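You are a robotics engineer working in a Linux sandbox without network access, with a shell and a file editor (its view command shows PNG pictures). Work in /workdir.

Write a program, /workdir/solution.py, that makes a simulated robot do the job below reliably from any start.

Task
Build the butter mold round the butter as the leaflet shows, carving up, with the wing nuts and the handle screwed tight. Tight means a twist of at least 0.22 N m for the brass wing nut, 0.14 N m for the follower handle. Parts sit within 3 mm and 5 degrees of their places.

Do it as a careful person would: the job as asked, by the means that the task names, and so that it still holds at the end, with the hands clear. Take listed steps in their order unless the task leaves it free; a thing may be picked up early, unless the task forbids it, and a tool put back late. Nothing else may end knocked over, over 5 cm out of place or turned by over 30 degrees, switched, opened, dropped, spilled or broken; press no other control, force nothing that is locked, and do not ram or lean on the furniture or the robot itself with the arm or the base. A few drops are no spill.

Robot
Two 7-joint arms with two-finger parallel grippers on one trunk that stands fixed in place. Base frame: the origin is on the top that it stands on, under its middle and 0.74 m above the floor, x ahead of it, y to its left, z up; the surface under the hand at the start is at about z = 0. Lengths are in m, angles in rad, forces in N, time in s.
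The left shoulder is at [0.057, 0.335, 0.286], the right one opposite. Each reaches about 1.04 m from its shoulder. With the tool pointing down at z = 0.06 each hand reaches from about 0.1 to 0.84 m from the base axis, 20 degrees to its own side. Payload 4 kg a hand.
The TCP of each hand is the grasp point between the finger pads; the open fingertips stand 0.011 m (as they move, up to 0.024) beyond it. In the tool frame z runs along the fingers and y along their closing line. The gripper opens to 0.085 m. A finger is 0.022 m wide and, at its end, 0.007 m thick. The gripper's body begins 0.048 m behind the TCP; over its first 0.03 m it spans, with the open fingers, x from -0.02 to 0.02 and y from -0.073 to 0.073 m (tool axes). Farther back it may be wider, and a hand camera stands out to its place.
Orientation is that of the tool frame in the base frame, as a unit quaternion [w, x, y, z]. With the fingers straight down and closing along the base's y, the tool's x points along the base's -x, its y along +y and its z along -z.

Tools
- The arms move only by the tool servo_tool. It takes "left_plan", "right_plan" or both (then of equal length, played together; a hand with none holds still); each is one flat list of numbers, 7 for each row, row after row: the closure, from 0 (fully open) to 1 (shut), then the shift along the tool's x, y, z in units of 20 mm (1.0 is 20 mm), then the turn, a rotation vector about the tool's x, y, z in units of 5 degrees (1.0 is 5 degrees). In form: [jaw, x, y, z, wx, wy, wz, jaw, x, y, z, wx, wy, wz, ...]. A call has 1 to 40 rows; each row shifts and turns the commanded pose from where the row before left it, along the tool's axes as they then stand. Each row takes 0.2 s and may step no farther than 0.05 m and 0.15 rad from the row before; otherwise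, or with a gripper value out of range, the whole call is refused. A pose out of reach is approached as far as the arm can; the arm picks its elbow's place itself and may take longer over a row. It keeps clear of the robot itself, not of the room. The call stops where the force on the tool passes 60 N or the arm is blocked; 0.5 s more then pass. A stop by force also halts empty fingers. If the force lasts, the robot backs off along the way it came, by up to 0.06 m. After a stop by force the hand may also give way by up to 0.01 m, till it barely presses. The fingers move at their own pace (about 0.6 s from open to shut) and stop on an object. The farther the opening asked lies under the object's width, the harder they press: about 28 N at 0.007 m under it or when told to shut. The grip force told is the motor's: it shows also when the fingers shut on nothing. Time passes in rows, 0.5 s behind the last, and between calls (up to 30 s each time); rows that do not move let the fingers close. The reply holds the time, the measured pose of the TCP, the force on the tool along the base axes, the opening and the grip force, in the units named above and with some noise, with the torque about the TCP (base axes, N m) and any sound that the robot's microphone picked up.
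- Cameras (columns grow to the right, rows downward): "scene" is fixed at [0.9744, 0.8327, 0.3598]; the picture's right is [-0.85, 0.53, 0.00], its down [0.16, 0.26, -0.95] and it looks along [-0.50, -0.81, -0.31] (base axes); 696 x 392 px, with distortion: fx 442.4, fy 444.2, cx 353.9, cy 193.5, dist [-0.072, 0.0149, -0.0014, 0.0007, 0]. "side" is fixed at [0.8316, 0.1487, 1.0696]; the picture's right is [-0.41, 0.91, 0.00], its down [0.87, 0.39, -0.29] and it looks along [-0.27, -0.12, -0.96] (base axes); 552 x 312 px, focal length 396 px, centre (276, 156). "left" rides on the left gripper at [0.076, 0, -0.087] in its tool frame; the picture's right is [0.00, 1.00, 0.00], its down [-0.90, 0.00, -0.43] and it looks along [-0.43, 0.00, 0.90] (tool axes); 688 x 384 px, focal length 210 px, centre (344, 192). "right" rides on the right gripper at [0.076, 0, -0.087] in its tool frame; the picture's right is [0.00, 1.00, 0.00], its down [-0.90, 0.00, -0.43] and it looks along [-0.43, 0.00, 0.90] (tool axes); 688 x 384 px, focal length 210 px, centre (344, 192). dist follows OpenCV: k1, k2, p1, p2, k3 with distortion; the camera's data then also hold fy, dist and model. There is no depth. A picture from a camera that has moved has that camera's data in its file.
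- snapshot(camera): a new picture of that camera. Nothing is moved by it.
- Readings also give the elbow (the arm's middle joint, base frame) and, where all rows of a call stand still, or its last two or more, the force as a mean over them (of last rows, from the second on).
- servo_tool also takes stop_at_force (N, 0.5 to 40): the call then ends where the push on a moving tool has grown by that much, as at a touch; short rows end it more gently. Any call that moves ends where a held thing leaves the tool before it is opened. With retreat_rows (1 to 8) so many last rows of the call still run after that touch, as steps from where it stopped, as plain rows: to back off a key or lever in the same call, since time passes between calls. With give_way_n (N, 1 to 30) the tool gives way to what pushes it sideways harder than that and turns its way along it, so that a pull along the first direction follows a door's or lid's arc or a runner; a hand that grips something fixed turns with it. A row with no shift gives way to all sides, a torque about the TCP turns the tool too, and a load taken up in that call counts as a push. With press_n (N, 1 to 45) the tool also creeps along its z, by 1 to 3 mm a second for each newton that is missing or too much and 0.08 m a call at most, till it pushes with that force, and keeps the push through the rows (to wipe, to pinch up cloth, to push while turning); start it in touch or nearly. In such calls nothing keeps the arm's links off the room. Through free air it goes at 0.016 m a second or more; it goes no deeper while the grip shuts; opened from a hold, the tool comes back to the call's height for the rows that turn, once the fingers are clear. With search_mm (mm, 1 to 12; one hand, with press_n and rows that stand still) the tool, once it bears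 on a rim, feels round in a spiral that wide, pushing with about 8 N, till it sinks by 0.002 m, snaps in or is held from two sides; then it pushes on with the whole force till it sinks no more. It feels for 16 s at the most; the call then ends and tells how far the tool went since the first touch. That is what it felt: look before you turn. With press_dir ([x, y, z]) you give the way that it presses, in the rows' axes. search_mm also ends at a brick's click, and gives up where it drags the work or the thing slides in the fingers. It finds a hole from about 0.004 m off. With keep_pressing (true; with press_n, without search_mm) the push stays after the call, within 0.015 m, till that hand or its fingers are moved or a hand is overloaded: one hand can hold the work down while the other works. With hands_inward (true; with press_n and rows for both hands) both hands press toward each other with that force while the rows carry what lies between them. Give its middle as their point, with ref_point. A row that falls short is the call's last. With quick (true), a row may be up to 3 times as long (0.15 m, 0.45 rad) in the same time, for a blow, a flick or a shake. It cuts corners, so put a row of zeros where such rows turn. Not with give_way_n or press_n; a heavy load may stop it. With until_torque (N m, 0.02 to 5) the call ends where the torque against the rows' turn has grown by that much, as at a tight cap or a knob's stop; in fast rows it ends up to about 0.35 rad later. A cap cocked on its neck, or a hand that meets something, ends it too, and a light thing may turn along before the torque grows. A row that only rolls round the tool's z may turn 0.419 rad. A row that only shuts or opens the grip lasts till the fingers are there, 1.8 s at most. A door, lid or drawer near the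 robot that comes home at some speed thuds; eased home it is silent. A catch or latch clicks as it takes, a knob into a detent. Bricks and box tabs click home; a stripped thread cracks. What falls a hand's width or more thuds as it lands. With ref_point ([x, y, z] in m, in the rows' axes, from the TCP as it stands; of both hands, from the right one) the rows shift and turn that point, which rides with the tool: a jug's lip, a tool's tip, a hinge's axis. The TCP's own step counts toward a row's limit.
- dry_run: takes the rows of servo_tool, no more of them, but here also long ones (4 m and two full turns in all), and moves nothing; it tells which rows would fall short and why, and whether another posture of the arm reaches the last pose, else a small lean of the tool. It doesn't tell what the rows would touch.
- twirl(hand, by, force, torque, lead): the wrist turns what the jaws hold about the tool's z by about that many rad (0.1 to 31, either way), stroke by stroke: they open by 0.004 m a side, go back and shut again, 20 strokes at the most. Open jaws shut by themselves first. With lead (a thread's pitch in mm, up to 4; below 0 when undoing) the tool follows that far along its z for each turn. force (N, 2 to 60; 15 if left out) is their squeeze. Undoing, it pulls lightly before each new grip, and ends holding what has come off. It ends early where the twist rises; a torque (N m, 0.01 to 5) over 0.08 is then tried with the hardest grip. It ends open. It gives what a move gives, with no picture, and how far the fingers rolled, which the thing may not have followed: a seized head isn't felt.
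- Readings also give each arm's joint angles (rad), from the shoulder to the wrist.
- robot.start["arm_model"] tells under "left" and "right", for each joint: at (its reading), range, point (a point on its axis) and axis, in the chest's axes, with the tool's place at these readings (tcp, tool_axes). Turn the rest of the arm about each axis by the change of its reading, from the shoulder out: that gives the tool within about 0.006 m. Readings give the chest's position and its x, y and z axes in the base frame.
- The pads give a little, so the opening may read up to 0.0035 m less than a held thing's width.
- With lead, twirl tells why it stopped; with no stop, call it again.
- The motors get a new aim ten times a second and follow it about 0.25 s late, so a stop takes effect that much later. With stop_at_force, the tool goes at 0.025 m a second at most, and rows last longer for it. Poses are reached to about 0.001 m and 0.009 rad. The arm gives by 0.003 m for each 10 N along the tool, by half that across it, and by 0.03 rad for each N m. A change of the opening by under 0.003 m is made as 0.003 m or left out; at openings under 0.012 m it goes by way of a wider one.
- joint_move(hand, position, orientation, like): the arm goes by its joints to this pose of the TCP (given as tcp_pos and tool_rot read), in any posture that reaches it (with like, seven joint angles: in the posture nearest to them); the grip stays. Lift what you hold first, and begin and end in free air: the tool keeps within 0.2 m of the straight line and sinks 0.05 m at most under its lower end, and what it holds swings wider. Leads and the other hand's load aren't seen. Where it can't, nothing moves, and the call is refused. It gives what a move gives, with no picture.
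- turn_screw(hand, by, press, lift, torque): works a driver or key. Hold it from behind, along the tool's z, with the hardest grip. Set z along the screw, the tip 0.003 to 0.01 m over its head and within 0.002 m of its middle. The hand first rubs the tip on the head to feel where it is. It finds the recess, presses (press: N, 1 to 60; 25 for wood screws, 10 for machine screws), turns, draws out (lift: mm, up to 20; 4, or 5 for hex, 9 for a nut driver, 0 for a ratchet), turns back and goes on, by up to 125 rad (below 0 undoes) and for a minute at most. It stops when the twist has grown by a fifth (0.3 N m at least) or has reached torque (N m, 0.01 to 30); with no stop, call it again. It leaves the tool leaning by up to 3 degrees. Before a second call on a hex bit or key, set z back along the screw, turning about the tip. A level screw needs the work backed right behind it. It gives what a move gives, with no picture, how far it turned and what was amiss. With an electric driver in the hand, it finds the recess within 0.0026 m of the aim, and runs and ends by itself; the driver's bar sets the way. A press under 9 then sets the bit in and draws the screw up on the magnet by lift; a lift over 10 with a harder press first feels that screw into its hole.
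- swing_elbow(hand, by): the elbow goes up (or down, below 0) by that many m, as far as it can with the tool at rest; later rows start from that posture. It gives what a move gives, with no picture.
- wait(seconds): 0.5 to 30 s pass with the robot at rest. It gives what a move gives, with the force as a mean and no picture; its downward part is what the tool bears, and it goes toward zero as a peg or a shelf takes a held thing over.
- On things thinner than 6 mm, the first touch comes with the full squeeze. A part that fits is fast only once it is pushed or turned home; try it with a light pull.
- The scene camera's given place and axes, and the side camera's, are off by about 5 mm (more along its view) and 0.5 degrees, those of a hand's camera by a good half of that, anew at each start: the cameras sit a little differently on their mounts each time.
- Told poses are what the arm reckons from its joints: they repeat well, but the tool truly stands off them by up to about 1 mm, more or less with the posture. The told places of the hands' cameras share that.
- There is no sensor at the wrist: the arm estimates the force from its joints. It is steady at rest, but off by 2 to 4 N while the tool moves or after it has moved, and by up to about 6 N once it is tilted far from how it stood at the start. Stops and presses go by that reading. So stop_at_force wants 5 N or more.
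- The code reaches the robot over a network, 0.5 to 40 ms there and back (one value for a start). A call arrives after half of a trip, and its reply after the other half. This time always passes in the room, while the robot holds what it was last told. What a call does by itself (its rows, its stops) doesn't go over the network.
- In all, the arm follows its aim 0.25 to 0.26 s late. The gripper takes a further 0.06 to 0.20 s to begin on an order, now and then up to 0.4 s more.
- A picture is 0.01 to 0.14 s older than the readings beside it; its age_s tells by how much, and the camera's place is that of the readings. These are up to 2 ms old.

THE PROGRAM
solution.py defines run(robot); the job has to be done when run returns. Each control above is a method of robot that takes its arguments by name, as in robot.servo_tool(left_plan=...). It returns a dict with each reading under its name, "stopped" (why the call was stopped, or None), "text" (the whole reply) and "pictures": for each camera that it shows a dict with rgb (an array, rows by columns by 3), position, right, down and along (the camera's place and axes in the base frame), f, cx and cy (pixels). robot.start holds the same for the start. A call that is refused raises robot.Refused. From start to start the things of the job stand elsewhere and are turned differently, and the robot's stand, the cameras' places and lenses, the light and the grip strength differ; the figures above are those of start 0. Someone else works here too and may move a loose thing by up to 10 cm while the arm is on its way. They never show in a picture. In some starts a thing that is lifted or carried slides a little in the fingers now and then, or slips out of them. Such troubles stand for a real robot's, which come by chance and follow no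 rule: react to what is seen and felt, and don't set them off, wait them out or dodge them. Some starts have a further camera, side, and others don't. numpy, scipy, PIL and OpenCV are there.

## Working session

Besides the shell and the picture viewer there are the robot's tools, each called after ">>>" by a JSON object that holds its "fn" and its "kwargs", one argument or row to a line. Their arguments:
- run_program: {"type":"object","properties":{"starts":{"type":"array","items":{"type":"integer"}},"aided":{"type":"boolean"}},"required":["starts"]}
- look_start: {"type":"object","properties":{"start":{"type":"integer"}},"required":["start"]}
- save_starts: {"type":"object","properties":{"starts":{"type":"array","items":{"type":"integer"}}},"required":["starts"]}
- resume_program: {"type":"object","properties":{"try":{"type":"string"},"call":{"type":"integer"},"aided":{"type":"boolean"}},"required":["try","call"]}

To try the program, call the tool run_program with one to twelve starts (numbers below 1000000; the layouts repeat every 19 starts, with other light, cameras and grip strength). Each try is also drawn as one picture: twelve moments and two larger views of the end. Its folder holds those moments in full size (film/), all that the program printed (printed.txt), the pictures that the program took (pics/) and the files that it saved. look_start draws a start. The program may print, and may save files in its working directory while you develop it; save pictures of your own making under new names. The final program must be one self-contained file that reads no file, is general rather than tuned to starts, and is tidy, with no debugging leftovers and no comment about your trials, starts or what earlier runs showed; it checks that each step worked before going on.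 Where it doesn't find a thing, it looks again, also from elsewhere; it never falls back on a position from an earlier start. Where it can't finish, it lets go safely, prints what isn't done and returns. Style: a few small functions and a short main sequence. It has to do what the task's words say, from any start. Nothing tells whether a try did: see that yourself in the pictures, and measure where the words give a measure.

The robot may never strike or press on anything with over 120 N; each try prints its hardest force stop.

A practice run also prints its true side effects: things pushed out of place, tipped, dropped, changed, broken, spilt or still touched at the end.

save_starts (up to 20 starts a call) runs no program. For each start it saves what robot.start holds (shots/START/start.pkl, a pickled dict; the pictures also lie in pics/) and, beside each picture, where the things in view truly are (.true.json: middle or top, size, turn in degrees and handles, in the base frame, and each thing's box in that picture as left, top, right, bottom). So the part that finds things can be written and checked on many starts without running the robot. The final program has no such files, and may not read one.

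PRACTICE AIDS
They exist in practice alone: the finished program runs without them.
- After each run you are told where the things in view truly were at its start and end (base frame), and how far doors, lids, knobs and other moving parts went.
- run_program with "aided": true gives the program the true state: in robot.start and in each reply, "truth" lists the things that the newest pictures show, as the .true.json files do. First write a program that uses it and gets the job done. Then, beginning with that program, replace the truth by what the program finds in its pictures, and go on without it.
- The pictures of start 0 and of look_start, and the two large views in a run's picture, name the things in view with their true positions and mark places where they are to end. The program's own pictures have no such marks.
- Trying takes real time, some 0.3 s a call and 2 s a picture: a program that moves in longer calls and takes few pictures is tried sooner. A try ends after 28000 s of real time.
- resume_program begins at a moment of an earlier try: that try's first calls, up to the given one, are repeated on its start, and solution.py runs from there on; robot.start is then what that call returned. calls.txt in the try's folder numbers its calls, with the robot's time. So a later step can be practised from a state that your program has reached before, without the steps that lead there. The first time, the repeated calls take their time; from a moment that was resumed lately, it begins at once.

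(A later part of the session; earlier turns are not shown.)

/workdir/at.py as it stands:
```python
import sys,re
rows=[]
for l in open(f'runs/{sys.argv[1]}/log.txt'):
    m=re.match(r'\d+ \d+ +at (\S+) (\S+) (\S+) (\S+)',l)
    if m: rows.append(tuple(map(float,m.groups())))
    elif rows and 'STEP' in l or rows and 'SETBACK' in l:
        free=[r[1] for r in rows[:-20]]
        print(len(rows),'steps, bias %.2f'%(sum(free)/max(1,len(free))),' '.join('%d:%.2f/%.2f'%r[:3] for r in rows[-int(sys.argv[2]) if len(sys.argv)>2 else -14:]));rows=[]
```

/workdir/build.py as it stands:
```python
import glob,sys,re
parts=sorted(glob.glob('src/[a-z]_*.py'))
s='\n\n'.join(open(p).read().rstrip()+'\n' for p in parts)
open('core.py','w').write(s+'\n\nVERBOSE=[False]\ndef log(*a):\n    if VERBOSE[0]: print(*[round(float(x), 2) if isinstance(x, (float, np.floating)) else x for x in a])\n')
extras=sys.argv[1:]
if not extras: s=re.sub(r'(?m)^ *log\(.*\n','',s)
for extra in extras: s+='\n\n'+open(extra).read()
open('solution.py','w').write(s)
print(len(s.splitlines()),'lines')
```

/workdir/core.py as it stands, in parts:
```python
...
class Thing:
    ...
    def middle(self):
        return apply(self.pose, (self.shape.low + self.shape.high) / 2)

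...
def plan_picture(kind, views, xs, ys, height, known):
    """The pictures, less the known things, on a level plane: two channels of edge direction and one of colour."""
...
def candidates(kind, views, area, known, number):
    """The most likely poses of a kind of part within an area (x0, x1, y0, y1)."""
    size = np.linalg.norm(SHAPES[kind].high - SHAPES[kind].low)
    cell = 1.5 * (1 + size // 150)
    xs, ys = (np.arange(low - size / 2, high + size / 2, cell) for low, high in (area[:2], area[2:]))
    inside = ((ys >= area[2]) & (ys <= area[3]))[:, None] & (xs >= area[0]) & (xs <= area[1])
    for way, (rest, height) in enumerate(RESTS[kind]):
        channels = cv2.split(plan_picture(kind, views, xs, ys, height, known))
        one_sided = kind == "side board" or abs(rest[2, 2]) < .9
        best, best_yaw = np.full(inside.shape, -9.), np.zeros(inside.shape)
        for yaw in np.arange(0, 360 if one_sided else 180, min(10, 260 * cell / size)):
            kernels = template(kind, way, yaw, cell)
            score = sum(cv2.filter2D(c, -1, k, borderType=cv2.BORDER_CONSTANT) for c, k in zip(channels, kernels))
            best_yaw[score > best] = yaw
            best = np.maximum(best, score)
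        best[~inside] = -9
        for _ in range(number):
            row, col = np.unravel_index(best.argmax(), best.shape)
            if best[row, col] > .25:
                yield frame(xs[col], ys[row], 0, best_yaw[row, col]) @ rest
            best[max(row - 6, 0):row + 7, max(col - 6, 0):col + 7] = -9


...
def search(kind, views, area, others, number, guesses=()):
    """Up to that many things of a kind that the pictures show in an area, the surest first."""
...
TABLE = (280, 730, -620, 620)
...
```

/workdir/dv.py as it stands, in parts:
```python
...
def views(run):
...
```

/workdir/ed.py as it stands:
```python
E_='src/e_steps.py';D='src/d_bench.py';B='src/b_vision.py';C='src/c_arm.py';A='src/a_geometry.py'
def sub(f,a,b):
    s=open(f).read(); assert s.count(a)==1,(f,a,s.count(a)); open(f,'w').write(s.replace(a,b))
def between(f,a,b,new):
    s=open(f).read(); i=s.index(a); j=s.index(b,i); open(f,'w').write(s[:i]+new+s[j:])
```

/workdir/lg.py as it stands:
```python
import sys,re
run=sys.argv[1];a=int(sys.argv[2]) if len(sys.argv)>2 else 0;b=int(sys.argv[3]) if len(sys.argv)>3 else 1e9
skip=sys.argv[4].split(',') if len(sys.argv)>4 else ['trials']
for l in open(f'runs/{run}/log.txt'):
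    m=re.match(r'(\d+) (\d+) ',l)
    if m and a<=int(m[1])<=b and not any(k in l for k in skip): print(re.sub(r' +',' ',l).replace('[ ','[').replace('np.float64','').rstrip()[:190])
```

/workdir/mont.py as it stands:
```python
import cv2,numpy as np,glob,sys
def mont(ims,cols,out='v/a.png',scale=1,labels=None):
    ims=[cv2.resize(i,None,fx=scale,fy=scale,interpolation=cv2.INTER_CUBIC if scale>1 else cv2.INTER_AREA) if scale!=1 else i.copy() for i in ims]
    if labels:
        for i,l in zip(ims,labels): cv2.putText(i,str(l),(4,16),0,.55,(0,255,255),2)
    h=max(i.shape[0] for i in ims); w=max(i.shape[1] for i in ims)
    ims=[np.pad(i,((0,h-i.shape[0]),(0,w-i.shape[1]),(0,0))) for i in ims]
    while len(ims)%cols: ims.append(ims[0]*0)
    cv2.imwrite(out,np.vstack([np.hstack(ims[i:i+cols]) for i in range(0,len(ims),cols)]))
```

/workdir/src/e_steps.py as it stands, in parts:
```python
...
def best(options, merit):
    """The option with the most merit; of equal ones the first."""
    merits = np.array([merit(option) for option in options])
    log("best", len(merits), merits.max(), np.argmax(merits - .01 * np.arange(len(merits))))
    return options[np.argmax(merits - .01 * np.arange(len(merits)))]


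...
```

>>> {"fn": "run_program", "kwargs": {
  "starts": [100,101,102,103],
  "aided": true
}}

```text
start 100: the program ran to its end; ended at 556 s after 303 calls; force stops 0; side effects: none; picture: runs/025_start100/film.png
truly, at the start (base frame, m): mold base middle [0.467, -0.061, 0.062], turned 79.0 degrees; carved plate middle [0.435, 0.175, 0.018], turned 90.0 degrees; butter block middle [0.625, -0.35, 0.03], turned 90.0 degrees; side board middle [0.425, -0.35, 0.046], turned 90.0 degrees; end board middle [0.54, -0.41, 0.039], turned 90.0 degrees; yoke middle [0.48, 0.343, 0.018], turned -152.0 degrees; side board middle [0.48, -0.35, 0.046], turned 90.0 degrees; end board middle [0.54, -0.29, 0.039], turned 90.0 degrees; yoke middle [0.573, 0.391, 0.018], turned -165.0 degrees; follower board middle [0.53, 0.175, 0.025], turned 90.0 degrees; brass wing nut middle [0.63, 0.145, 0.014], turned 90.0 degrees; brass wing nut middle [0.63, 0.215, 0.014], turned 90.0 degrees; follower handle middle [0.599, 0.271, 0.019], turned 100.0 degrees; enamel tray middle [0.535, -0.35, 0.01], turned 90.0 degrees; butter mold leaflet middle [0.246, -0.047, 0.133], turned 86.0 degrees; enamel tray middle [0.535, 0.23, 0.008], turned 90.0 degrees
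truly, at the end (base frame, m): mold base middle [0.467, -0.061, 0.062], turned 79.0 degrees; carved plate middle [0.468, -0.06, 0.036], turned -101.0 degrees; butter block middle [0.467, -0.059, 0.068], turned -101.0 degrees; side board middle [0.433, -0.054, 0.058], turned -101.0 degrees; end board middle [0.455, -0.126, 0.065], turned 169.0 degrees; yoke middle [0.484, 0.02, 0.1], turned -101.0 degrees; side board middle [0.502, -0.067, 0.058], turned 79.0 degrees; end board middle [0.481, 0.004, 0.065], turned 169.0 degrees; yoke middle [0.453, -0.142, 0.1], turned -101.0 degrees; follower board middle [0.53, 0.175, 0.025], turned 90.0 degrees; brass wing nut middle [0.63, 0.145, 0.014], turned 90.0 degrees; brass wing nut middle [0.63, 0.215, 0.014], turned 90.0 degrees; follower handle middle [0.603, 0.273, 0.019], turned 32.0 degrees; enamel tray middle [0.535, -0.35, 0.01], turned 90.0 degrees; enamel tray middle [0.535, 0.23, 0.008], turned 90.0 degrees; yellow t-shirt middle [0.213, -0.536, 0.034], its own corners (two of the hem, then the upper outer ends) [[0.213, -0.467, 0.002], [0.213, -0.524, 0.001], [0.12, -0.565, 0.001], [0.295, -0.477, 0.005]], the middle of its top edge [0.208, -0.627, 0.002], 21% lying open
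Setback: the right arm fell short.
Setback: the right arm fell short.
Setback: the right arm fell short.
Setback: the right arm fell short.
Setback: the right arm fell short.
FAILED Trouble('the wing nut could not be added')
[]

start 101: the program ran to its end; ended at 1236 s after 707 calls; force stops 0; side effects: none; picture: runs/025_start101/film.png
truly, at the start (base frame, m): mold base middle [0.491, -0.012, 0.062], turned 44.0 degrees; carved plate middle [0.45, 0.215, 0.018], turned 92.0 degrees; butter block middle [0.638, -0.26, 0.03], turned -76.0 degrees; side board middle [0.433, -0.296, 0.046], turned 89.0 degrees; end board middle [0.547, -0.357, 0.039], turned 89.0 degrees; yoke middle [0.486, 0.323, 0.02], turned 92.0 degrees; side board middle [0.488, -0.296, 0.046], turned 89.0 degrees; end board middle [0.548, -0.237, 0.039], turned 89.0 degrees; yoke middle [0.478, 0.448, 0.016], turned 99.0 degrees; follower board middle [0.545, 0.218, 0.025], turned 92.0 degrees; brass wing nut middle [0.646, 0.191, 0.014], turned 92.0 degrees; brass wing nut middle [0.597, 0.247, 0.012], turned 78.0 degrees; follower handle middle [0.639, 0.389, 0.019], turned 165.0 degrees; enamel tray middle [0.543, -0.297, 0.01], turned 89.0 degrees; butter mold leaflet middle [0.23, 0.006, 0.133], turned 99.0 degrees; enamel tray middle [0.548, 0.273, 0.008], turned 92.0 degrees
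truly, at the end (base frame, m): mold base middle [0.492, -0.012, 0.062], turned 44.0 degrees; carved plate middle [0.492, -0.012, 0.036], turned 44.0 degrees; butter block middle [0.492, -0.012, 0.068], turned 44.0 degrees; side board middle [0.469, 0.013, 0.058], turned -136.0 degrees; end board middle [0.444, -0.057, 0.065], turned 134.0 degrees; yoke middle [0.553, 0.045, 0.1], turned 44.0 degrees; side board middle [0.517, -0.038, 0.058], turned 44.0 degrees; end board middle [0.543, 0.033, 0.065], turned 133.0 degrees; yoke middle [0.433, -0.07, 0.1], turned 44.0 degrees; follower board middle [0.493, -0.012, 0.107], turned 43.0 degrees; brass wing nut middle [0.552, 0.045, 0.126], turned -148.0 degrees; brass wing nut middle [0.432, -0.07, 0.126], turned 10.0 degrees; follower handle middle [0.493, -0.012, 0.137], turned -102.0 degrees; enamel tray middle [0.542, -0.297, 0.01], turned 89.0 degrees; enamel tray middle [0.548, 0.273, 0.008], turned 92.0 degrees; yellow t-shirt middle [0.213, -0.487, 0.034], its own corners (two of the hem, then the upper outer ends) [[0.213, -0.417, 0.002], [0.213, -0.474, 0.001], [0.119, -0.515, 0.001], [0.295, -0.427, 0.005]], the middle of its top edge [0.208, -0.578, 0.002], 21% lying open
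[]

start 102: the program ran to its end; ended at 1434 s after 790 calls; force stops 0; side effects: none; picture: runs/025_start102/film.png
truly, at the start (base frame, m): mold base middle [0.484, -0.059, 0.062], turned -99.0 degrees; carved plate middle [0.458, 0.172, 0.018], turned 94.0 degrees; butter block middle [0.593, -0.412, 0.03], turned -91.0 degrees; side board middle [0.425, -0.35, 0.046], turned 90.0 degrees; end board middle [0.54, -0.41, 0.039], turned 90.0 degrees; yoke middle [0.49, 0.282, 0.02], turned 94.0 degrees; side board middle [0.48, -0.35, 0.046], turned 90.0 degrees; end board middle [0.54, -0.29, 0.039], turned 90.0 degrees; yoke middle [0.563, 0.377, 0.018], turned 113.0 degrees; follower board middle [0.552, 0.179, 0.025], turned 94.0 degrees; brass wing nut middle [0.654, 0.156, 0.014], turned 94.0 degrees; brass wing nut middle [0.644, 0.248, 0.012], turned 142.0 degrees; follower handle middle [0.638, 0.201, 0.019], turned -82.0 degrees; enamel tray middle [0.535, -0.35, 0.01], turned 90.0 degrees; butter mold leaflet middle [0.25, -0.087, 0.133], turned 96.0 degrees; enamel tray middle [0.554, 0.234, 0.008], turned 94.0 degrees
truly, at the end (base frame, m): mold base middle [0.487, -0.064, 0.062], turned -103.0 degrees; carved plate middle [0.487, -0.064, 0.036], turned 78.0 degrees; butter block middle [0.488, -0.064, 0.068], turned 77.0 degrees; side board middle [0.453, -0.056, 0.058], turned -103.0 degrees; end board middle [0.473, -0.129, 0.065], turned 167.0 degrees; yoke middle [0.506, 0.018, 0.1], turned 77.0 degrees; side board middle [0.521, -0.071, 0.058], turned 77.0 degrees; end board middle [0.502, 0.001, 0.065], turned 167.0 degrees; yoke middle [0.47, -0.144, 0.1], turned 77.0 degrees; follower board middle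 [0.487, -0.063, 0.107], turned 76.0 degrees; brass wing nut middle [0.505, 0.017, 0.126], turned -159.0 degrees; brass wing nut middle [0.469, -0.145, 0.126], turned 2.0 degrees; follower handle middle [0.487, -0.063, 0.137], turned -91.0 degrees; enamel tray middle [0.535, -0.35, 0.01], turned 90.0 degrees; enamel tray middle [0.554, 0.234, 0.008], turned 94.0 degrees; yellow t-shirt middle [0.213, -0.537, 0.034], its own corners (two of the hem, then the upper outer ends) [[0.213, -0.467, 0.002], [0.213, -0.524, 0.001], [0.119, -0.565, 0.001], [0.295, -0.477, 0.005]], the middle of its top edge [0.207, -0.628, 0.002], 21% lying open
Setback: the right arm stopped in row 1 (right hand): the held thing left the tool; the commanded pose is now the measured one.
Setback: the fingers met something at the wing nut.
Setback: the fingers met something at the wing nut.
[]

start 103: the program ran to its end; ended at 543 s after 300 calls; force stops 0; side effects: none; picture: runs/025_start103/film.png
truly, at the start (base frame, m): mold base middle [0.51, 0.0, 0.062], turned 27.0 degrees; carved plate middle [0.435, 0.225, 0.018], turned 90.0 degrees; butter block middle [0.643, -0.306, 0.03], turned 87.0 degrees; side board middle [0.444, -0.294, 0.046], turned 87.0 degrees; end board middle [0.555, -0.361, 0.039], turned 87.0 degrees; yoke middle [0.475, 0.332, 0.02], turned 90.0 degrees; side board middle [0.499, -0.297, 0.046], turned 87.0 degrees; end board middle [0.562, -0.241, 0.039], turned 87.0 degrees; yoke middle [0.516, 0.449, 0.016], turned -77.0 degrees; follower board middle [0.53, 0.225, 0.025], turned 90.0 degrees; brass wing nut middle [0.63, 0.195, 0.014], turned 90.0 degrees; brass wing nut middle [0.631, 0.418, 0.015], turned -45.0 degrees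; follower handle middle [0.594, 0.33, 0.019], turned 48.0 degrees; enamel tray middle [0.535, 0.28, 0.008], turned 90.0 degrees; butter mold leaflet middle [0.245, -0.04, 0.133], turned 88.0 degrees; enamel tray middle [0.554, -0.301, 0.01], turned 87.0 degrees
truly, at the end (base frame, m): mold base middle [0.51, 0.0, 0.062], turned 27.0 degrees; carved plate middle [0.51, 0.0, 0.036], turned -154.0 degrees; butter block middle [0.51, 0.0, 0.068], turned -153.0 degrees; side board middle [0.495, 0.031, 0.058], turned -153.0 degrees; end board middle [0.45, -0.029, 0.065], turned 117.0 degrees; yoke middle [0.584, 0.037, 0.1], turned 26.0 degrees; side board middle [0.526, -0.031, 0.058], turned 27.0 degrees; end board middle [0.57, 0.029, 0.065], turned 117.0 degrees; yoke middle [0.436, -0.038, 0.1], turned -154.0 degrees; follower board middle [0.53, 0.225, 0.025], turned 90.0 degrees; brass wing nut middle [0.63, 0.195, 0.014], turned 90.0 degrees; brass wing nut middle [0.631, 0.418, 0.015], turned -45.0 degrees; follower handle middle [0.596, 0.329, 0.019], turned -10.0 degrees; enamel tray middle [0.553, -0.301, 0.01], turned 87.0 degrees; enamel tray middle [0.535, 0.28, 0.008], turned 90.0 degrees; yellow t-shirt middle [0.213, -0.486, 0.034], its own corners (two of the hem, then the upper outer ends) [[0.213, -0.417, 0.002], [0.213, -0.474, 0.001], [0.12, -0.515, 0.001], [0.295, -0.427, 0.005]], the middle of its top edge [0.208, -0.577, 0.002], 21% lying open
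Setback: the right arm fell short.
Setback: the right arm fell short.
Setback: the right arm fell short.
Setback: the right arm fell short.
Setback: the right arm fell short.
FAILED Trouble('the wing nut could not be added')
[]
```

```bash
cd /workdir; tail -3 mon.log; awk '{if($2>m)m=$2}END{print m}' mon.log; for s in 100 103; do echo == $s; grep -n "STEP 9" runs/025_start$s/log.txt; python lg.py 025_start$s 280 310 trials | tail -12; tail -8 runs/025_start$s/calls.log | cut -c1-200; done
```

```text
09:46:22 228 0.00 0
09:47:22 228 0.00 0
09:48:22 229 0.00 0
1155
== 100
182:286 522 STEP 9
282 518 lowered 0.18 2.39 [-0.8 1.8 5.1]
286 522 mold [-0.27 0.37 0.25 0. -0. 0.01] 0.82
286 522 sits yoke [-0.38 -0.65 -0.01 0. -0. -0.01] 0.9
286 522 STEP 9
288 534 SETBACK the right arm fell short
291 539 SETBACK the right arm fell short
294 542 SETBACK the right arm fell short
297 546 SETBACK the right arm fell short
300 549 SETBACK the right arm fell short
302 551 Traceback (most recent call last):
296 servo_tool {'right_plan': 2} p [ 278.6 -415.8  162.8] F [0.6, 1.3, -0.8] T [-0.07, 0.06, -0.23] w 84.3 0.1 q7 -2.7 
297 servo_tool {'right_plan': 5} p [ 278.3 -423.6  104.5] F [0.0, 2.1, 0.8] T [0.09, -0.04, 0.05] w 84.3 0.0 q7 -2.948 
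298 servo_tool {'right_plan': 3} p [ 278.4 -423.5  104.7] F [-0.1, 2.2, 0.8] T [0.08, -0.06, 0.06] w 84.3 0.1 q7 -2.948 
299 servo_tool {'right_plan': 2} p [ 278.1 -414.6  163.1] F [1.4, 1.1, -1.1] T [-0.01, 0.19, -0.21] w 84.3 0.1 q7 -2.663 
300 servo_tool {'right_plan': 5} p [ 279.4 -423.8  104.2] F [0.3, 1.4, 1.1] T [0.07, -0.13, -0.25] w 84.3 0.1 q7 -2.936 
301 servo_tool {'right_plan': 3} p [ 279.4 -423.8  104.4] F [0.5, 1.5, 1.2] T [0.06, -0.11, -0.26] w 84.3 0.1 q7 -2.936 
302 servo_tool {'right_plan': 2} p [ 278.4 -415.1  162.8] F [0.4, 0.8, -1.8] T [0.06, 0.14, -0.18] w 84.3 0.1 q7 -2.695 
303 servo_tool {'right_plan': 19} p [ 479.8 -449.9  249.7] F [-1.3, 0.6, -0.2] T [0.03, -0.26, -0.09] w 84.3 0.0 q7 0.028 
== 103
182:283 509 STEP 9
283 509 mold [-0.06 0.29 -0.04 0. 0. 0.1 ] 0.78
283 509 sits yoke [0.12 -0.2 -0.01 0. -0. -0.03] 0.76
283 509 STEP 9
285 521 SETBACK the right arm fell short
288 525 SETBACK the right arm fell short
291 530 SETBACK the right arm fell short
294 533 SETBACK the right arm fell short
297 537 SETBACK the right arm fell short
299 539 Traceback (most recent call last):
293 servo_tool {'right_plan': 2} p [ 270.6 -368.4  195. ] F [2.7, 1.2, 0.1] T [-0.13, 0.42, -0.18] w 84.8 0.1 q7 -2.456 
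294 servo_tool {'right_plan': 5} p [ 273.8 -375.5  134.1] F [1.2, 0.6, -0.3] T [-0.23, 0.26, 0.0] w 84.8 0.1 q7 -2.744 
295 servo_tool {'right_plan': 3} p [ 273.8 -375.4  134.2] F [1.0, 0.8, -0.2] T [-0.24, 0.24, 0.0] w 84.8 0.0 q7 -2.744 
296 servo_tool {'right_plan': 2} p [ 271.2 -366.9  192.6] F [1.8, 1.0, 0.9] T [-0.21, 0.28, 0.01] w 84.8 0.0 q7 -2.522 
297 servo_tool {'right_plan': 5} p [ 274.4 -375.2  130. ] F [0.0, 0.4, 1.0] T [-0.08, -0.13, 0.03] w 84.8 0.0 q7 -2.775 
298 servo_tool {'right_plan': 3} p [ 274.5 -375.3  130.1] F [0.0, 0.4, 1.2] T [-0.08, -0.12, 0.02] w 84.8 0.0 q7 -2.775 
299 servo_tool {'right_plan': 2} p [ 271.  -367.6  188.3] F [3.5, 0.1, -0.6] T [-0.09, 0.55, -0.38] w 84.8 0.1 q7 -2.567 
300 servo_tool {'right_plan': 18} p [ 479.9 -450.1  249.8] F [2.1, 0.2, -1.1] T [-0.01, 0.32, -0.24] w 84.8 0.0 q7 0.019 
```

```bash
cd /workdir && for s in 101 102; do echo == $s; python at.py 025_start$s 14; grep -E "STEP|SETBACK|sits" runs/025_start$s/log.txt | sed 's/  */ /g' | cut -c1-120 | tail -28; done
```

```text
== 101
60 steps, bias 0.00 2184:0.10/0.20 2187:0.15/0.20 2189:0.14/0.19 2193:0.28/0.24 2195:0.24/0.25 2196:0.32/0.26 2198:0.45/0.29 2200:0.37/0.30 2201:0.30/0.31 2203:0.32/0.32 2204:0.32/0.33 2206:0.32/0.34 2208:0.29/0.35 2209:0.37/0.35
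62 steps, bias 0.03 2193:0.29/0.24 2195:0.27/0.25 2196:0.11/0.23 2198:0.33/0.25 2200:0.27/0.26 2201:0.27/0.27 2203:0.37/0.29 2204:0.36/0.30 2206:0.34/0.31 2208:0.47/0.33 2209:0.32/0.33 2211:0.29/0.34 2212:0.34/0.35 2214:0.35/0.35
40 steps, bias 0.06 1045:0.04/0.00 1060:0.12/0.07 1070:0.26/0.19 1071:0.26/0.20 1073:0.22/0.20 1074:0.24/0.21 1075:0.23/0.21 1076:0.20/0.21 1077:0.30/0.22 1078:0.26/0.23 1079:0.19/0.23 1080:0.23/0.23 1081:0.27/0.24 1083:0.32/0.25
214 395 sits end board [-2.33 0.62 -0.04 0.21 0.09 0.94] 0.89
222 407 sits end board [-0.57 0.38 0. -0. -0.01 0.47] 0.75
222 407 STEP 6
255 460 sits end board [ 0.39 -1.04 -0.01 0.01 0. 0.06] 0.75
255 460 STEP 7
280 501 sits yoke [ 0.24 0.76 0.01 -0.01 0. 0.22] 0.92
280 501 STEP 8
304 540 sits yoke [ 0.23 0.02 -0.01 0. 0.01 0.23] 0.86
304 540 STEP 9
413 721 sits wing nut [ 0.11 0.15 0. -0. -0. 0.12] 0.7
413 721 STEP 10
547 945 sits wing nut [ 0.28 -0.19 0. 0. 0. 0.31] 0.79
547 945 STEP 11
574 991 sits follower [ 1.39 -0.07 -1.39 0.04 0.2 -0.27] 0.98
574 991 STEP 12
694 1194 sits handle [-0.18 -0.19 -0. 0. 0. 0. ] 0.84
694 1194 STEP 13
706 1213 sits side board [ 0.28 -0.46 -0.14 0.01 0. 0.03] 0.77
706 1213 sits side board [-0.38 -0.05 0. -0.01 -0. -0.03] 0.74
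706 1213 sits end board [-1.6 -1.4 0. 0.02 -0.01 -0.6 ] 0.8
706 1213 sits end board [ 0.76 -0.7 -0.01 0.01 0.01 -0.22] 0.68
706 1213 sits yoke [ 0.38 0.75 -0.02 0.02 -0. 0.59] 0.75
706 1213 sits yoke [ 0.42 0.51 0.02 -0.01 0. 0.63] 0.74
706 1213 sits wing nut [ 0.23 -0.12 -0.03 0. -0. 0.61] 0.83
706 1213 sits wing nut [ 0.16 -0.22 -0.05 -0. -0. 0.05] 0.77
706 1213 sits follower [ 0.89 -0.23 -0.11 0.01 -0. -0.96] 0.82
706 1213 sits handle [-0.15 -0.21 0.01 0.01 -0. -0. ] 0.85
706 1213 STEP 14
== 102
68 steps, bias 0.17 2188:0.29/0.20 2191:0.31/0.21 2193:0.50/0.24 2194:0.53/0.26 2196:0.49/0.28 2198:0.44/0.29 2199:0.45/0.30 2201:0.38/0.30 2203:0.39/0.31 2204:0.35/0.32 2206:0.45/0.32 2207:0.33/0.32 2209:0.60/0.34 2211:0.47/0.35
54 steps, bias 0.18 2094:0.30/0.17 2102:0.11/0.00 2125:0.29/0.12 2141:0.07/0.00 2163:0.23/0.06 2186:0.23/0.06 2208:0.55/0.30 2210:0.43/0.30 2212:0.47/0.30 2213:0.57/0.33 2215:0.57/0.35 2216:0.57/0.37 2218:0.61/0.38 2220:0.57/0.39
57 steps, bias 0.21 1072:0.55/0.21 1073:0.29/0.20 1074:0.34/0.20 1076:0.31/0.20 1077:0.32/0.20 1078:0.42/0.22 1079:0.43/0.22 1080:0.46/0.23 1081:0.30/0.22 1082:0.38/0.23 1083:0.41/0.24 1084:0.42/0.25 1086:0.48/0.26 1087:0.51/0.27
220 407 STEP 6
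253 462 sits end board [-0.71 -0.08 0. 0. -0.01 -0.15] 0.75
253 462 STEP 7
278 501 sits yoke [ 0.03 0.03 -0.01 -0. 0. -0.5 ] 0.89
278 501 STEP 8
302 539 sits yoke [-0.19 0.67 -0.01 -0. 0. 0.08] 0.82
302 539 STEP 9
484 883 sits wing nut [ 0.32 0.61 0. -0. 0. 0.33] 0.72
484 883 STEP 10
518 947 SETBACK the fingers met something at the wing nut
531 976 SETBACK the fingers met something at the wing nut
638 1169 sits wing nut [-0.21 -0.13 0. 0. -0. 0.11] 0.56
638 1169 STEP 11
665 1215 sits follower [ 1.27 -0.83 -0.02 0. -0. -0.14] 0.67
665 1215 STEP 12
777 1393 sits handle [-0.77 0.03 -0.01 0. -0.01 0. ] 0.69
777 1393 STEP 13
789 1412 sits side board [-0.03 0.03 0.01 0.05 -0.01 -0.03] 0.7
789 1412 sits side board [-0.08 0.13 0.01 0.01 -0. 0.02] 0.79
789 1412 sits end board [-0.53 0.48 -0.02 -0.01 -0.01 0.26] 0.86
789 1412 sits end board [-0.83 0.78 1.19 0.01 -0.1 0.3 ] 0.84
789 1412 sits yoke [ 0.27 -0.04 -0.02 0.01 0.01 -0.22] 0.75
789 1412 sits yoke [ 0.49 0.87 -0.09 -0.02 0. -0.05] 0.74
789 1412 sits wing nut [ 0.57 0.74 -0.01 -0. 0. 0.78] 0.64
789 1412 sits wing nut [-0.11 -0.06 0.01 0. 0. 0.52] 0.55
789 1412 sits follower [ 0.49 -0.31 -0.07 -0. -0. -0.86] 0.72
789 1412 sits handle [-0.01 0.06 0.01 0.01 -0. 0.02] 0.72
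789 1412 STEP 14
```

```bash
cd /workdir && for s in 100 101 102 103; do echo $s $(stat -c %y runs/025_start$s/solution.py | cut -c12-19) $(stat -c %y runs/025_start$s/printed.txt | cut -c12-19); python lg.py 025_start$s 0 60 trials | grep "found wing\|found handle\|found tray"; done; python lg.py 025_start102 302 560 "trials, at ,spots,best,mold"; cat dv.py
```

```text
100 03:45:36 04:02:51
51 89 found tray 0.64 [535.41 -345.98 7.07] -179.84 0.15
51 89 found tray 0.61 [534.45 233.85 8.18] -179.96 0.03
51 89 found handle 0.82 [598.28 271.31 19.2 ] 10.6 82.97
51 89 found wing nut 0.46 [281.13 -451.04 12.56] 120.9 0.0
51 89 found wing nut 0.46 [305.14 -469.26 9.97] -71.9 92.09
51 89 found wing nut 0.41 [313.81 -492.35 12.67] 89.08 0.0
51 89 found wing nut 0.41 [293.9 -556.79 9.81] -151.89 89.42
101 03:45:35 04:32:56
51 90 found tray 0.78 [548.09 272.96 7.09] 1.99 0.07
51 90 found tray 0.51 [541.5 -295.33 4.96] -0.14 0.1
51 90 found handle 0.94 [639.13 389.44 19.48] 74.42 81.8
51 90 found wing nut 0.64 [596.83 246.25 11.56] 79.19 91.82
51 90 found wing nut 0.49 [645.99 191.41 13.25] 91.01 0.0
51 90 found wing nut 0.42 [296.67 -488.5 6.4 ] -147.18 89.75
51 90 found wing nut 0.4 [302.12 -417.63 8.32] -69.51 91.36
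102 03:45:35 04:41:28
51 89 found tray 0.71 [533.05 -346.86 5.73] 179.99 0.47
51 89 found tray 0.59 [552.31 237.69 7.97] 3.79 0.21
51 89 found handle 0.71 [636.87 202.16 19.26] -171.93 84.94
51 89 found wing nut 0.52 [308.47 -467.25 14.98] 118.54 0.0
51 89 found wing nut 0.47 [291.77 -460.85 13.43] 125.15 0.0
51 89 found wing nut 0.46 [301.24 -534.39 6.57] -125.53 92.32
51 89 found wing nut 0.45 [292.28 -557.99 10.17] -112.18 87.96
103 03:45:36 04:02:12
51 90 found tray 0.78 [535.15 279.35 7.19] 179.77 0.13
51 90 found tray 0.6 [553.97 -296.81 6.85] 176.77 0.19
51 90 found handle 0.94 [594.78 329.91 19.52] -42.16 85.5
51 90 found wing nut 0.45 [298.67 -490.04 8.02] -148.58 88.48
51 90 found wing nut 0.41 [280.66 -401.85 11.82] 117.77 0.0
51 90 found wing nut 0.37 [310.43 -413.3 11.99] 108.34 0.0
51 90 found wing nut 0.37 [304.43 -437.53 10.33] -49.84 87.04
302 539 sits yoke [-0.19 0.67 -0.01 -0. 0. 0.08] 0.82
302 539 STEP 9
309 559 found wing nut 0.25 [307.78 -465.97 14.87] 124.06 0.0
335 590 found tray 0.76 [534.58 -345.86 7.77] -179.89 0.04
335 590 found tray 0.73 [552.35 237.55 6.43] 3.75 0.23
335 590 found follower 0.76 [551.78 178.07 23.6 ] 93.67 0.03
335 590 found follower 0.29 [647.39 -269.77 9.55] 89.97 0.01
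335 590 found handle 0.69 [641.46 200.74 18.36] -172.44 82.63
335 590 found wing nut 0.58 [276.84 -565.77 10.05] 158.43 90.64
335 590 found wing nut 0.47 [300.38 -538.6 8.67] -144.63 90.57
335 590 found wing nut 0.42 [310.49 -460.68 12.65] 115.79 0.0
335 590 found wing nut 0.38 [305.71 -507.26 9.85] -92.62 90.97
341 632 found wing nut 0.28 [290.47 -537.75 11.22] 129.09 90.74
367 663 found tray 0.84 [552.83 233.75 7.39] 3.84 0.12
367 663 found tray 0.76 [534.54 -349.81 8.12] 0.09 0.08
367 663 found follower 0.89 [551.59 179.01 25.01] 94.03 0.04
367 663 found follower 0.44 [647.2 -426.78 14.99] 90.18 0.0
367 663 found handle 0.77 [641.39 201.48 19.96] -173.69 83.79
367 663 found wing nut 0.61 [652.67 155.47 14.72] 91.29 0.0
367 663 found wing nut 0.57 [644.86 246.64 12.22] 138.95 86.4
367 663 found wing nut 0.5 [297.51 -540.49 8.48] -152.64 88.3
367 663 found wing nut 0.4 [289.59 -564.69 12.41] 48.48 0.0
374 707 found wing nut 0.71 [653.48 155.33 12.44] 93.1 0.0
377 713 pick wing nut [653.17 155.7 3.81 -0. -0.01 93.95] [0.39 0.3 -0.01 -0. -0. 0.85] 0.71
379 717 pick gap -0.7 [-0.6 -0.08 0.7 -0.09 0.08 0.06]
380 718 width 4.1 20.8
384 726 held [0. 0. -0. -0. -0. -0.] 0.0 4.1
387 731 lowered 5.71 2.51 [-2. 1.4 6. ]
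484 883 sits wing nut [0.32 0.61 0. -0. 0. 0.33] 0.72
484 883 STEP 10
490 897 found wing nut 0.61 [645.36 246.71 11.89] 141.19 86.31
496 907 pick wing nut [639.73 238.54 11.31 54.99 96.59 121. ] [-0.95 -0.18 0.07 -2.24 0.03 6.04] 0.51
498 911 pick gap -1.63 [0.25 -0.08 1.62 0.04 -0.19 -0.05]
500 913 width 34.8 23.4
504 924 down gap 6.5 [-0.55 1.33 -0.85 1.68 -0.41 0.54 2.13] [0.4 0.55 0.39]
513 937 found wing nut 0.71 [539.52 80.69 13.8 ] 21.3 0.0
516 940 pick wing nut [541.16 81.37 3.79 0. -0. 21.59] [1.78 0.04 -0.01 -0. -0. 0.28] 0.73
518 947 pick gap 18.42 [2.38 -1.56 -18.42 -0.27 0.18 -0.2 ]
526 962 found wing nut 0.68 [539.63 81.2 13.02] 21.25 0.0
529 969 pick wing nut [540.05 81.16 -0.17 -0. 0. 21.2 ] [0.38 -0.19 0. -0. -0. -0.05] 0.57
531 976 pick gap 18.08 [-1.05 1.46 -18.08 0.05 0.36 -0.12]
539 989 found wing nut 0.74 [539.85 80.79 13.33] 20.74 0.0
542 992 pick wing nut [540.76 81.18 3.32 -0. -0. 21.17] [0.99 0.04 -0.01 -0. -0. 0.44] 0.63
544 999 pick gap 1.09 [0.15 -0.82 -1.09 -0.54 -0.22 -0.03]
545 1000 width 4.1 20.6
549 1005 held [-0. -0. -0. -0. -0. 0.] 0.0 4.1
553 1013 lowered 9.53 7.42 [-0.7 -0.1 0. ]
554 1030 searched [-1.21 -2.43 -8.04 -0.79 0.09 0.77]
555 1031 lowered 8.03 5.92 [0.7 1.8 -1.1]
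import pickle,cv2,numpy as np
from core import *
from mont import mont
from ds import draw
np.set_printoptions(precision=2,suppress=True,linewidth=200)
class Cam: pass
def thing(d):
    t=Thing(d['kind'],d['pose']);vars(t).update(d);return t
def views(run):
    out={}
    with open(f'runs/{run}/views.pkl','rb') as f:
        while True:
            try: e=pickle.load(f)
            except EOFError: break
            st=e['state'];c=Cam();vars(c).update(st['arms'][e['side']=='right'])
            pic=e['picture'];pic['rgb']=cv2.imdecode(pic['rgb'],1)
            v=View(pic,e['tool'],e['opening'],c);v.mold=[thing(d) for d in st['mold']];v.loose=[thing(d) for d in st['loose']];v.things=v.mold+v.loose
            v.held=None if c.held is None else v.things[c.held];v.side=e['side'];v.n=e['n'];v.truth=e.get('truth');v.opening=e['opening'];out[e['n']]=v
    return out
def raw(v,scale=1,box=None):
    im=v.picture['rgb'][...,::-1]
    if box: im=im[box[1]:box[3],box[0]:box[2]]
    return cv2.resize(im,None,fx=scale,fy=scale,interpolation=cv2.INTER_CUBIC)
```

```bash
cd /workdir && grep -n "SETBACK" runs/025_start102/log.txt | head -2; python lg.py 025_start102 60 200 "trials, at ,spots,best,mold,sits" | grep -B8 -A14 SETBACK; grep -B4 -A3 "held thing left" runs/025_start102/calls.log | cut -c1-260; python lg.py 025_start102 552 562 "trials,spots,best,mold"
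```

```text
90:152 294 SETBACK the right arm stopped in row 1 (right hand): the held thing left the tool; the commanded pose is now the measured one
316:518 947 SETBACK the fingers met something at the wing nut
125 249 held [0.05 -0.07 -0.21 -0. 0.06 -0.06] 0.9 11.9
129 254 lowered 8.71 0.21 [-0.5 0.4 -1.3]
134 263 pressed -0.02 0
139 267 STEP 4
145 279 found side board 0.84 [424.89 -349.72 46.45] 90.11 0.04
148 288 pick side board [424.81 -349.54 3.9 0.01 -0.03 90.06] [0.17 0.11 0.05 0.02 -0.01 -0.05] 0.94
150 291 pick gap 0.5 [0.01 0.09 -0.51 -0.18 0.03 0.38]
151 293 width 11.9 19.2
152 294 SETBACK the right arm stopped in row 1 (right hand): the held thing left the tool; the commanded pose is now the measured one
160 305 found side board 0.8 [424.95 -349.98 45.75] 89.9 0.03
163 313 pick side board [424.99 -350.07 3.92 0.03 -0.01 89.82] [-0.1 -0.05 0.06 -0.01 -0.01 -0.08] 0.89
165 316 pick gap -0.52 [-0.22 0.32 0.52 0.01 0.19 -0.02]
166 318 width 11.9 18.3
170 326 held [-0.26 0.06 -0.72 -0.01 0.25 -0.03] 0.9 11.9
173 333 held [0.01 0.02 -0.44 -0. 0.13 -0.01] 0.89 11.9
177 339 lowered 9.07 0.57 [1.5 -0.3 -1.1]
182 348 pressed -0.02 0
187 352 STEP 5
193 366 found end board 0.69 [539.47 -290.29 38.97] 89.92 0.13
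196 370 pick end board [539.13 -289.71 3.84 0.12 0.04 90.11] [0.56 0.27 -0.01 -0.01 -0.02 0.18] 0.74
198 373 pick gap -0.69 [-0.37 0.02 0.69 -0.17 0.34 -0.24]
199 375 width 64.8 23.7
148 snapshot {'camera': 'right'} 
149 servo_tool {'right_plan': 1} p [ 424.8 -349.2  145.5] F [0.5, 1.0, 0.6] T [0.01, 0.01, 0.12] w 23.5 0.1 q7 -1.669 
150 servo_tool {'right_plan': 2, 'stop_at_force': 6} p [ 424.7 -349.6  101.6] F [1.1, 0.1, -0.4] T [0.12, 0.05, 0.12] w 23.5 0.1 q7 -1.7 
151 servo_tool {'right_plan': 3} p [ 424.8 -349.7  101.4] F [0.8, 0.1, -0.5] T [0.06, 0.06, 0.13] w 11.9 19.2 q7 -1.7 
152 servo_tool {'right_plan': 1} p [ 424.9 -349.3  141.5] F [0.5, -0.2, -0.3] T [0.16, 0.06, 0.05] w 3.2 0.1 q7 -1.663 STOP stopped in row 1 (right hand): the held thing left the tool; the commanded pose is now the measured one
153 servo_tool {'right_plan': 3} p [ 424.9 -349.3  141.5] F [0.5, -0.2, -0.4] T [0.15, 0.08, 0.05] w 24.3 0.0 q7 -1.663 
154 servo_tool {'right_plan': 2} p [ 424.4 -349.   202.5] F [0.4, 1.2, -0.3] T [-0.18, 0.14, -0.03] w 24.3 0.0 q7 -1.616 
155 servo_tool {'right_plan': 8} p [ 415.3 -332.9  216.9] F [0.9, 0.8, 0.2] T [-0.31, 0.09, -0.17] w 84.8 0.1 q7 -1.632 
553 1013 lowered 9.53 7.42 [-0.7 -0.1 0. ]
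554 1030 searched [-1.21 -2.43 -8.04 -0.79 0.09 0.77]
555 1031 lowered 8.03 5.92 [0.7 1.8 -1.1]
557 1034 at 90 0.04 0.04 4.1 [0.2 -2.2 1.8] [1.11 1.08 0.07 0.31 0.2 -0.42]
558 1036 at 180 0.21 0.2 4.1 [-2.3 -0.9 1.9] [2.16 0.1 -0.31 0.1 0.06 -0.1 ]
559 1038 at 270 0.27 0.22 4.1 [-4. 1.8 6.8] [0.83 -0.96 -0.27 -0.18 0.24 0.08]
562 1046 at 360 0.16 0.07 4.1 [-2.6 -0.9 4.2] [-0.01 -0.18 0.9 0.1 0.05 -0.36]
```

View /workdir/runs/025_start102/film.png

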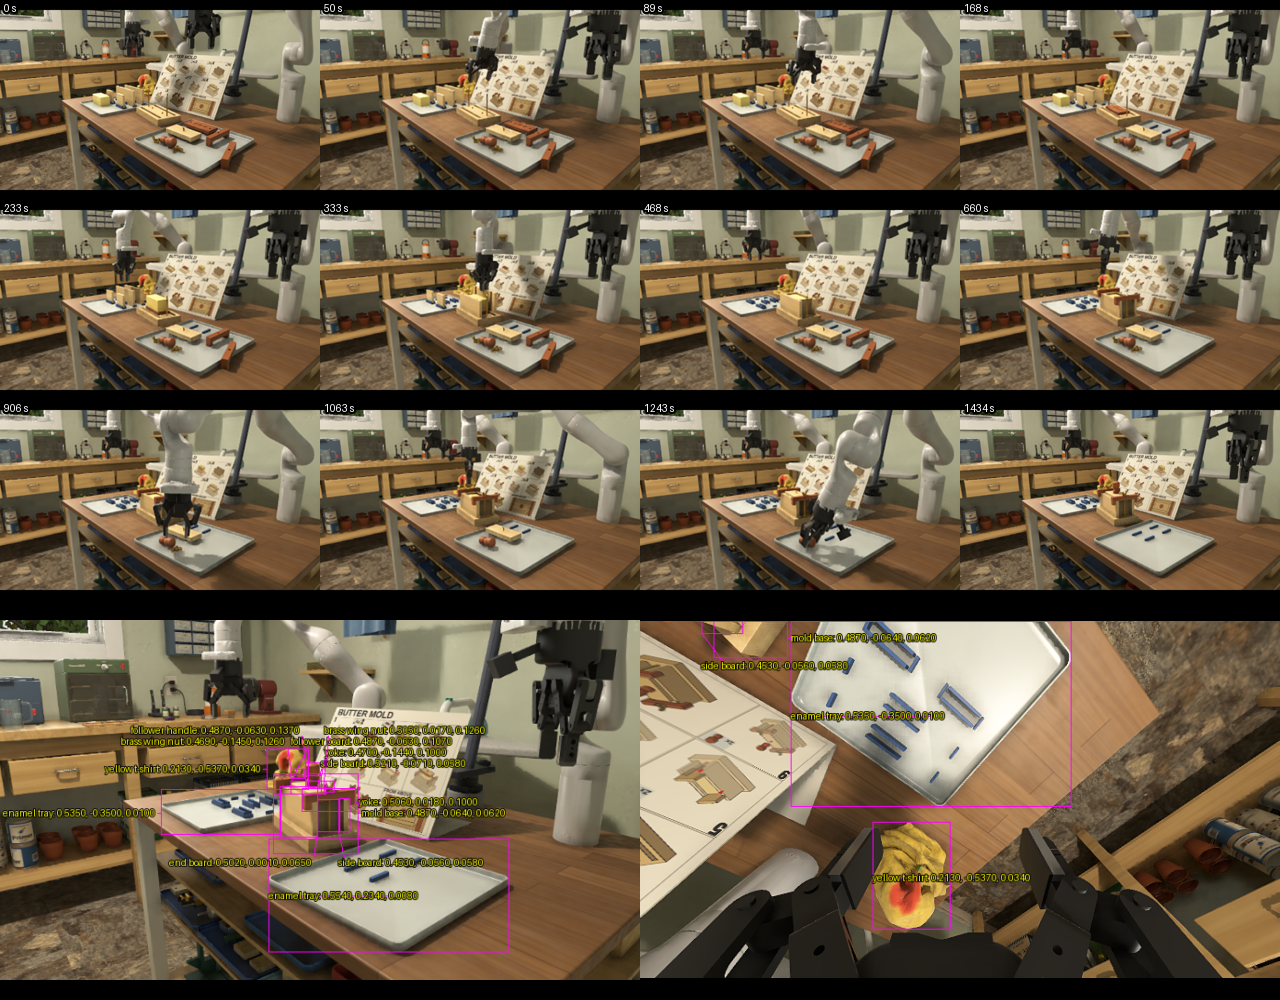

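```bash
cd /workdir && python - <<'E'
from ed import *
sub(B,'''        best[~inside] = -9
''','''        best[~inside] = -9
        if kind == "wing nut":  # Anything broad of its colour is something else.
            best[cv2.blur(channels[2], (41, 41)) > .22] = -9
''')
E
python build.py >/dev/null; cat > t_stock.py <<'E'
"""t_stock.py run... : take_stock on the first survey; prints misses against truth"""
from dv import *
import sys,core
NAMES={'carved plate':'plate','butter block':'butter','side board':'side board','end board':'end board','yoke':'yoke','follower board':'follower','brass wing nut':'wing nut','follower handle':'handle'}
for run in sys.argv[1:]:
    V=views(run);ns=sorted(V);S=[V[n] for n in ns[:8]];later=V[ns[16]]
    cams={s:[V[n].camera for n in ns[16:] if V[n].side==s][0] for s in ('left','right')}
    for v in S: v.camera=cams[v.side]
    truth={}
    for v in S:
        for t in v.truth or []:
            if t['name'] in NAMES: truth[(NAMES[t['name']],tuple(np.round(np.array(t['centre'])*100)))]=np.array(t['centre'])*1000
    others=[t for t in later.things if t.kind!='wing nut']
    for v in S: pass
    found=search('wing nut',S,TABLE,others,4)
    print(run,[(round(t.score,2),t.middle.round().tolist()) for t in found],'truth',[c.tolist() for (k,_),c in truth.items() if k=='wing nut'])
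    xs,ys=np.arange(258,752,1.5),np.arange(-642,642,1.5)
    ch=plan_picture('wing nut',S,xs,ys,15,others)[...,2];b=cv2.blur(ch,(41,41))
    print('   blur at truth',[round(float(b[int((c[1]+642)/1.5),int((c[0]-258)/1.5)]),2) for (k,_),c in truth.items() if k=='wing nut'],'at old finds',[(round(float(b[int((t.middle[1]+642)/1.5),int((t.middle[0]-258)/1.5)]),2)) for t in later.loose if t.kind=='wing nut'])
    cv2.imwrite(f'v/nut_{run}.png',np.uint8(255*np.dstack([ch,ch,ch*.5+.5*(b>.22)]).transpose(1,0,2)))
E
python t_stock.py 025_start100 025_start101 025_start102 025_start103 022_start2 022_start10 017_start9 017_start18
```

```text
025_start100 [(np.float64(0.49), [629.0, 148.0, 12.0]), (np.float64(0.41), [629.0, 219.0, 11.0]), (np.float64(0.23), [328.0, -61.0, 14.0]), (np.float64(0.21), [397.0, -478.0, 12.0])] truth [[630.0, 145.0, 14.0], [630.0, 215.0, 14.0]]
   blur at truth [0.05, 0.05] at old finds [0.76, 0.69]
025_start101 [(np.float64(0.64), [597.0, 246.0, 12.0]), (np.float64(0.49), [646.0, 191.0, 13.0]), (np.float64(0.25), [297.0, 116.0, 13.0])] truth [[646.0, 191.0, 14.0], [597.0, 247.0, 12.0]]
   blur at truth [0.05, 0.08] at old finds [0.08, 0.05]
025_start102 [(np.float64(0.39), [642.0, 248.0, 13.0]), (np.float64(0.37), [653.0, 156.0, 15.0]), (np.float64(0.25), [397.0, -477.0, 13.0])] truth [[654.0, 156.0, 14.0], [644.0, 248.0, 12.0]]
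   blur at truth [0.05, 0.07] at old finds [0.61, 0.81]
025_start103 [(np.float64(0.35), [629.0, 193.0, 15.0]), (np.float64(0.26), [630.0, 423.0, 11.0]), (np.float64(0.23), [331.0, 80.0, 13.0])] truth [[630.0, 195.0, 14.0], [631.0, 418.0, 15.0]]
   blur at truth [0.04, 0.07] at old finds [0.72, 0.79]
022_start2 [(np.float64(0.69), [542.0, 260.0, 11.0]), (np.float64(0.6), [580.0, 145.0, 13.0]), (np.float64(0.25), [277.0, 89.0, 10.0]), (np.float64(0.21), [282.0, 43.0, 12.0])] truth [[580.0, 145.0, 14.0], [542.0, 261.0, 12.0]]
   blur at truth [0.05, 0.08] at old finds [0.08, 0.05]
022_start10 [(np.float64(0.69), [440.0, 281.0, 11.0]), (np.float64(0.34), [587.0, 148.0, 16.0])] truth [[587.0, 144.0, 14.0], [441.0, 280.0, 12.0]]
   blur at truth [0.04, 0.12] at old finds [0.12, 0.04]
017_start9 [(np.float64(0.41), [565.0, 432.0, 6.0]), (np.float64(0.35), [630.0, 193.0, 12.0]), (np.float64(0.22), [552.0, 430.0, 14.0])] truth []
   blur at truth [] at old finds [0.71, 0.61]
017_start18 [(np.float64(0.75), [374.0, 400.0, 10.0]), (np.float64(0.54), [580.0, 195.0, 14.0]), (np.float64(0.26), [613.0, -412.0, 9.0]), (np.float64(0.21), [339.0, -430.0, 10.0])] truth []
   blur at truth [] at old finds [0.11, 0.05]
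```

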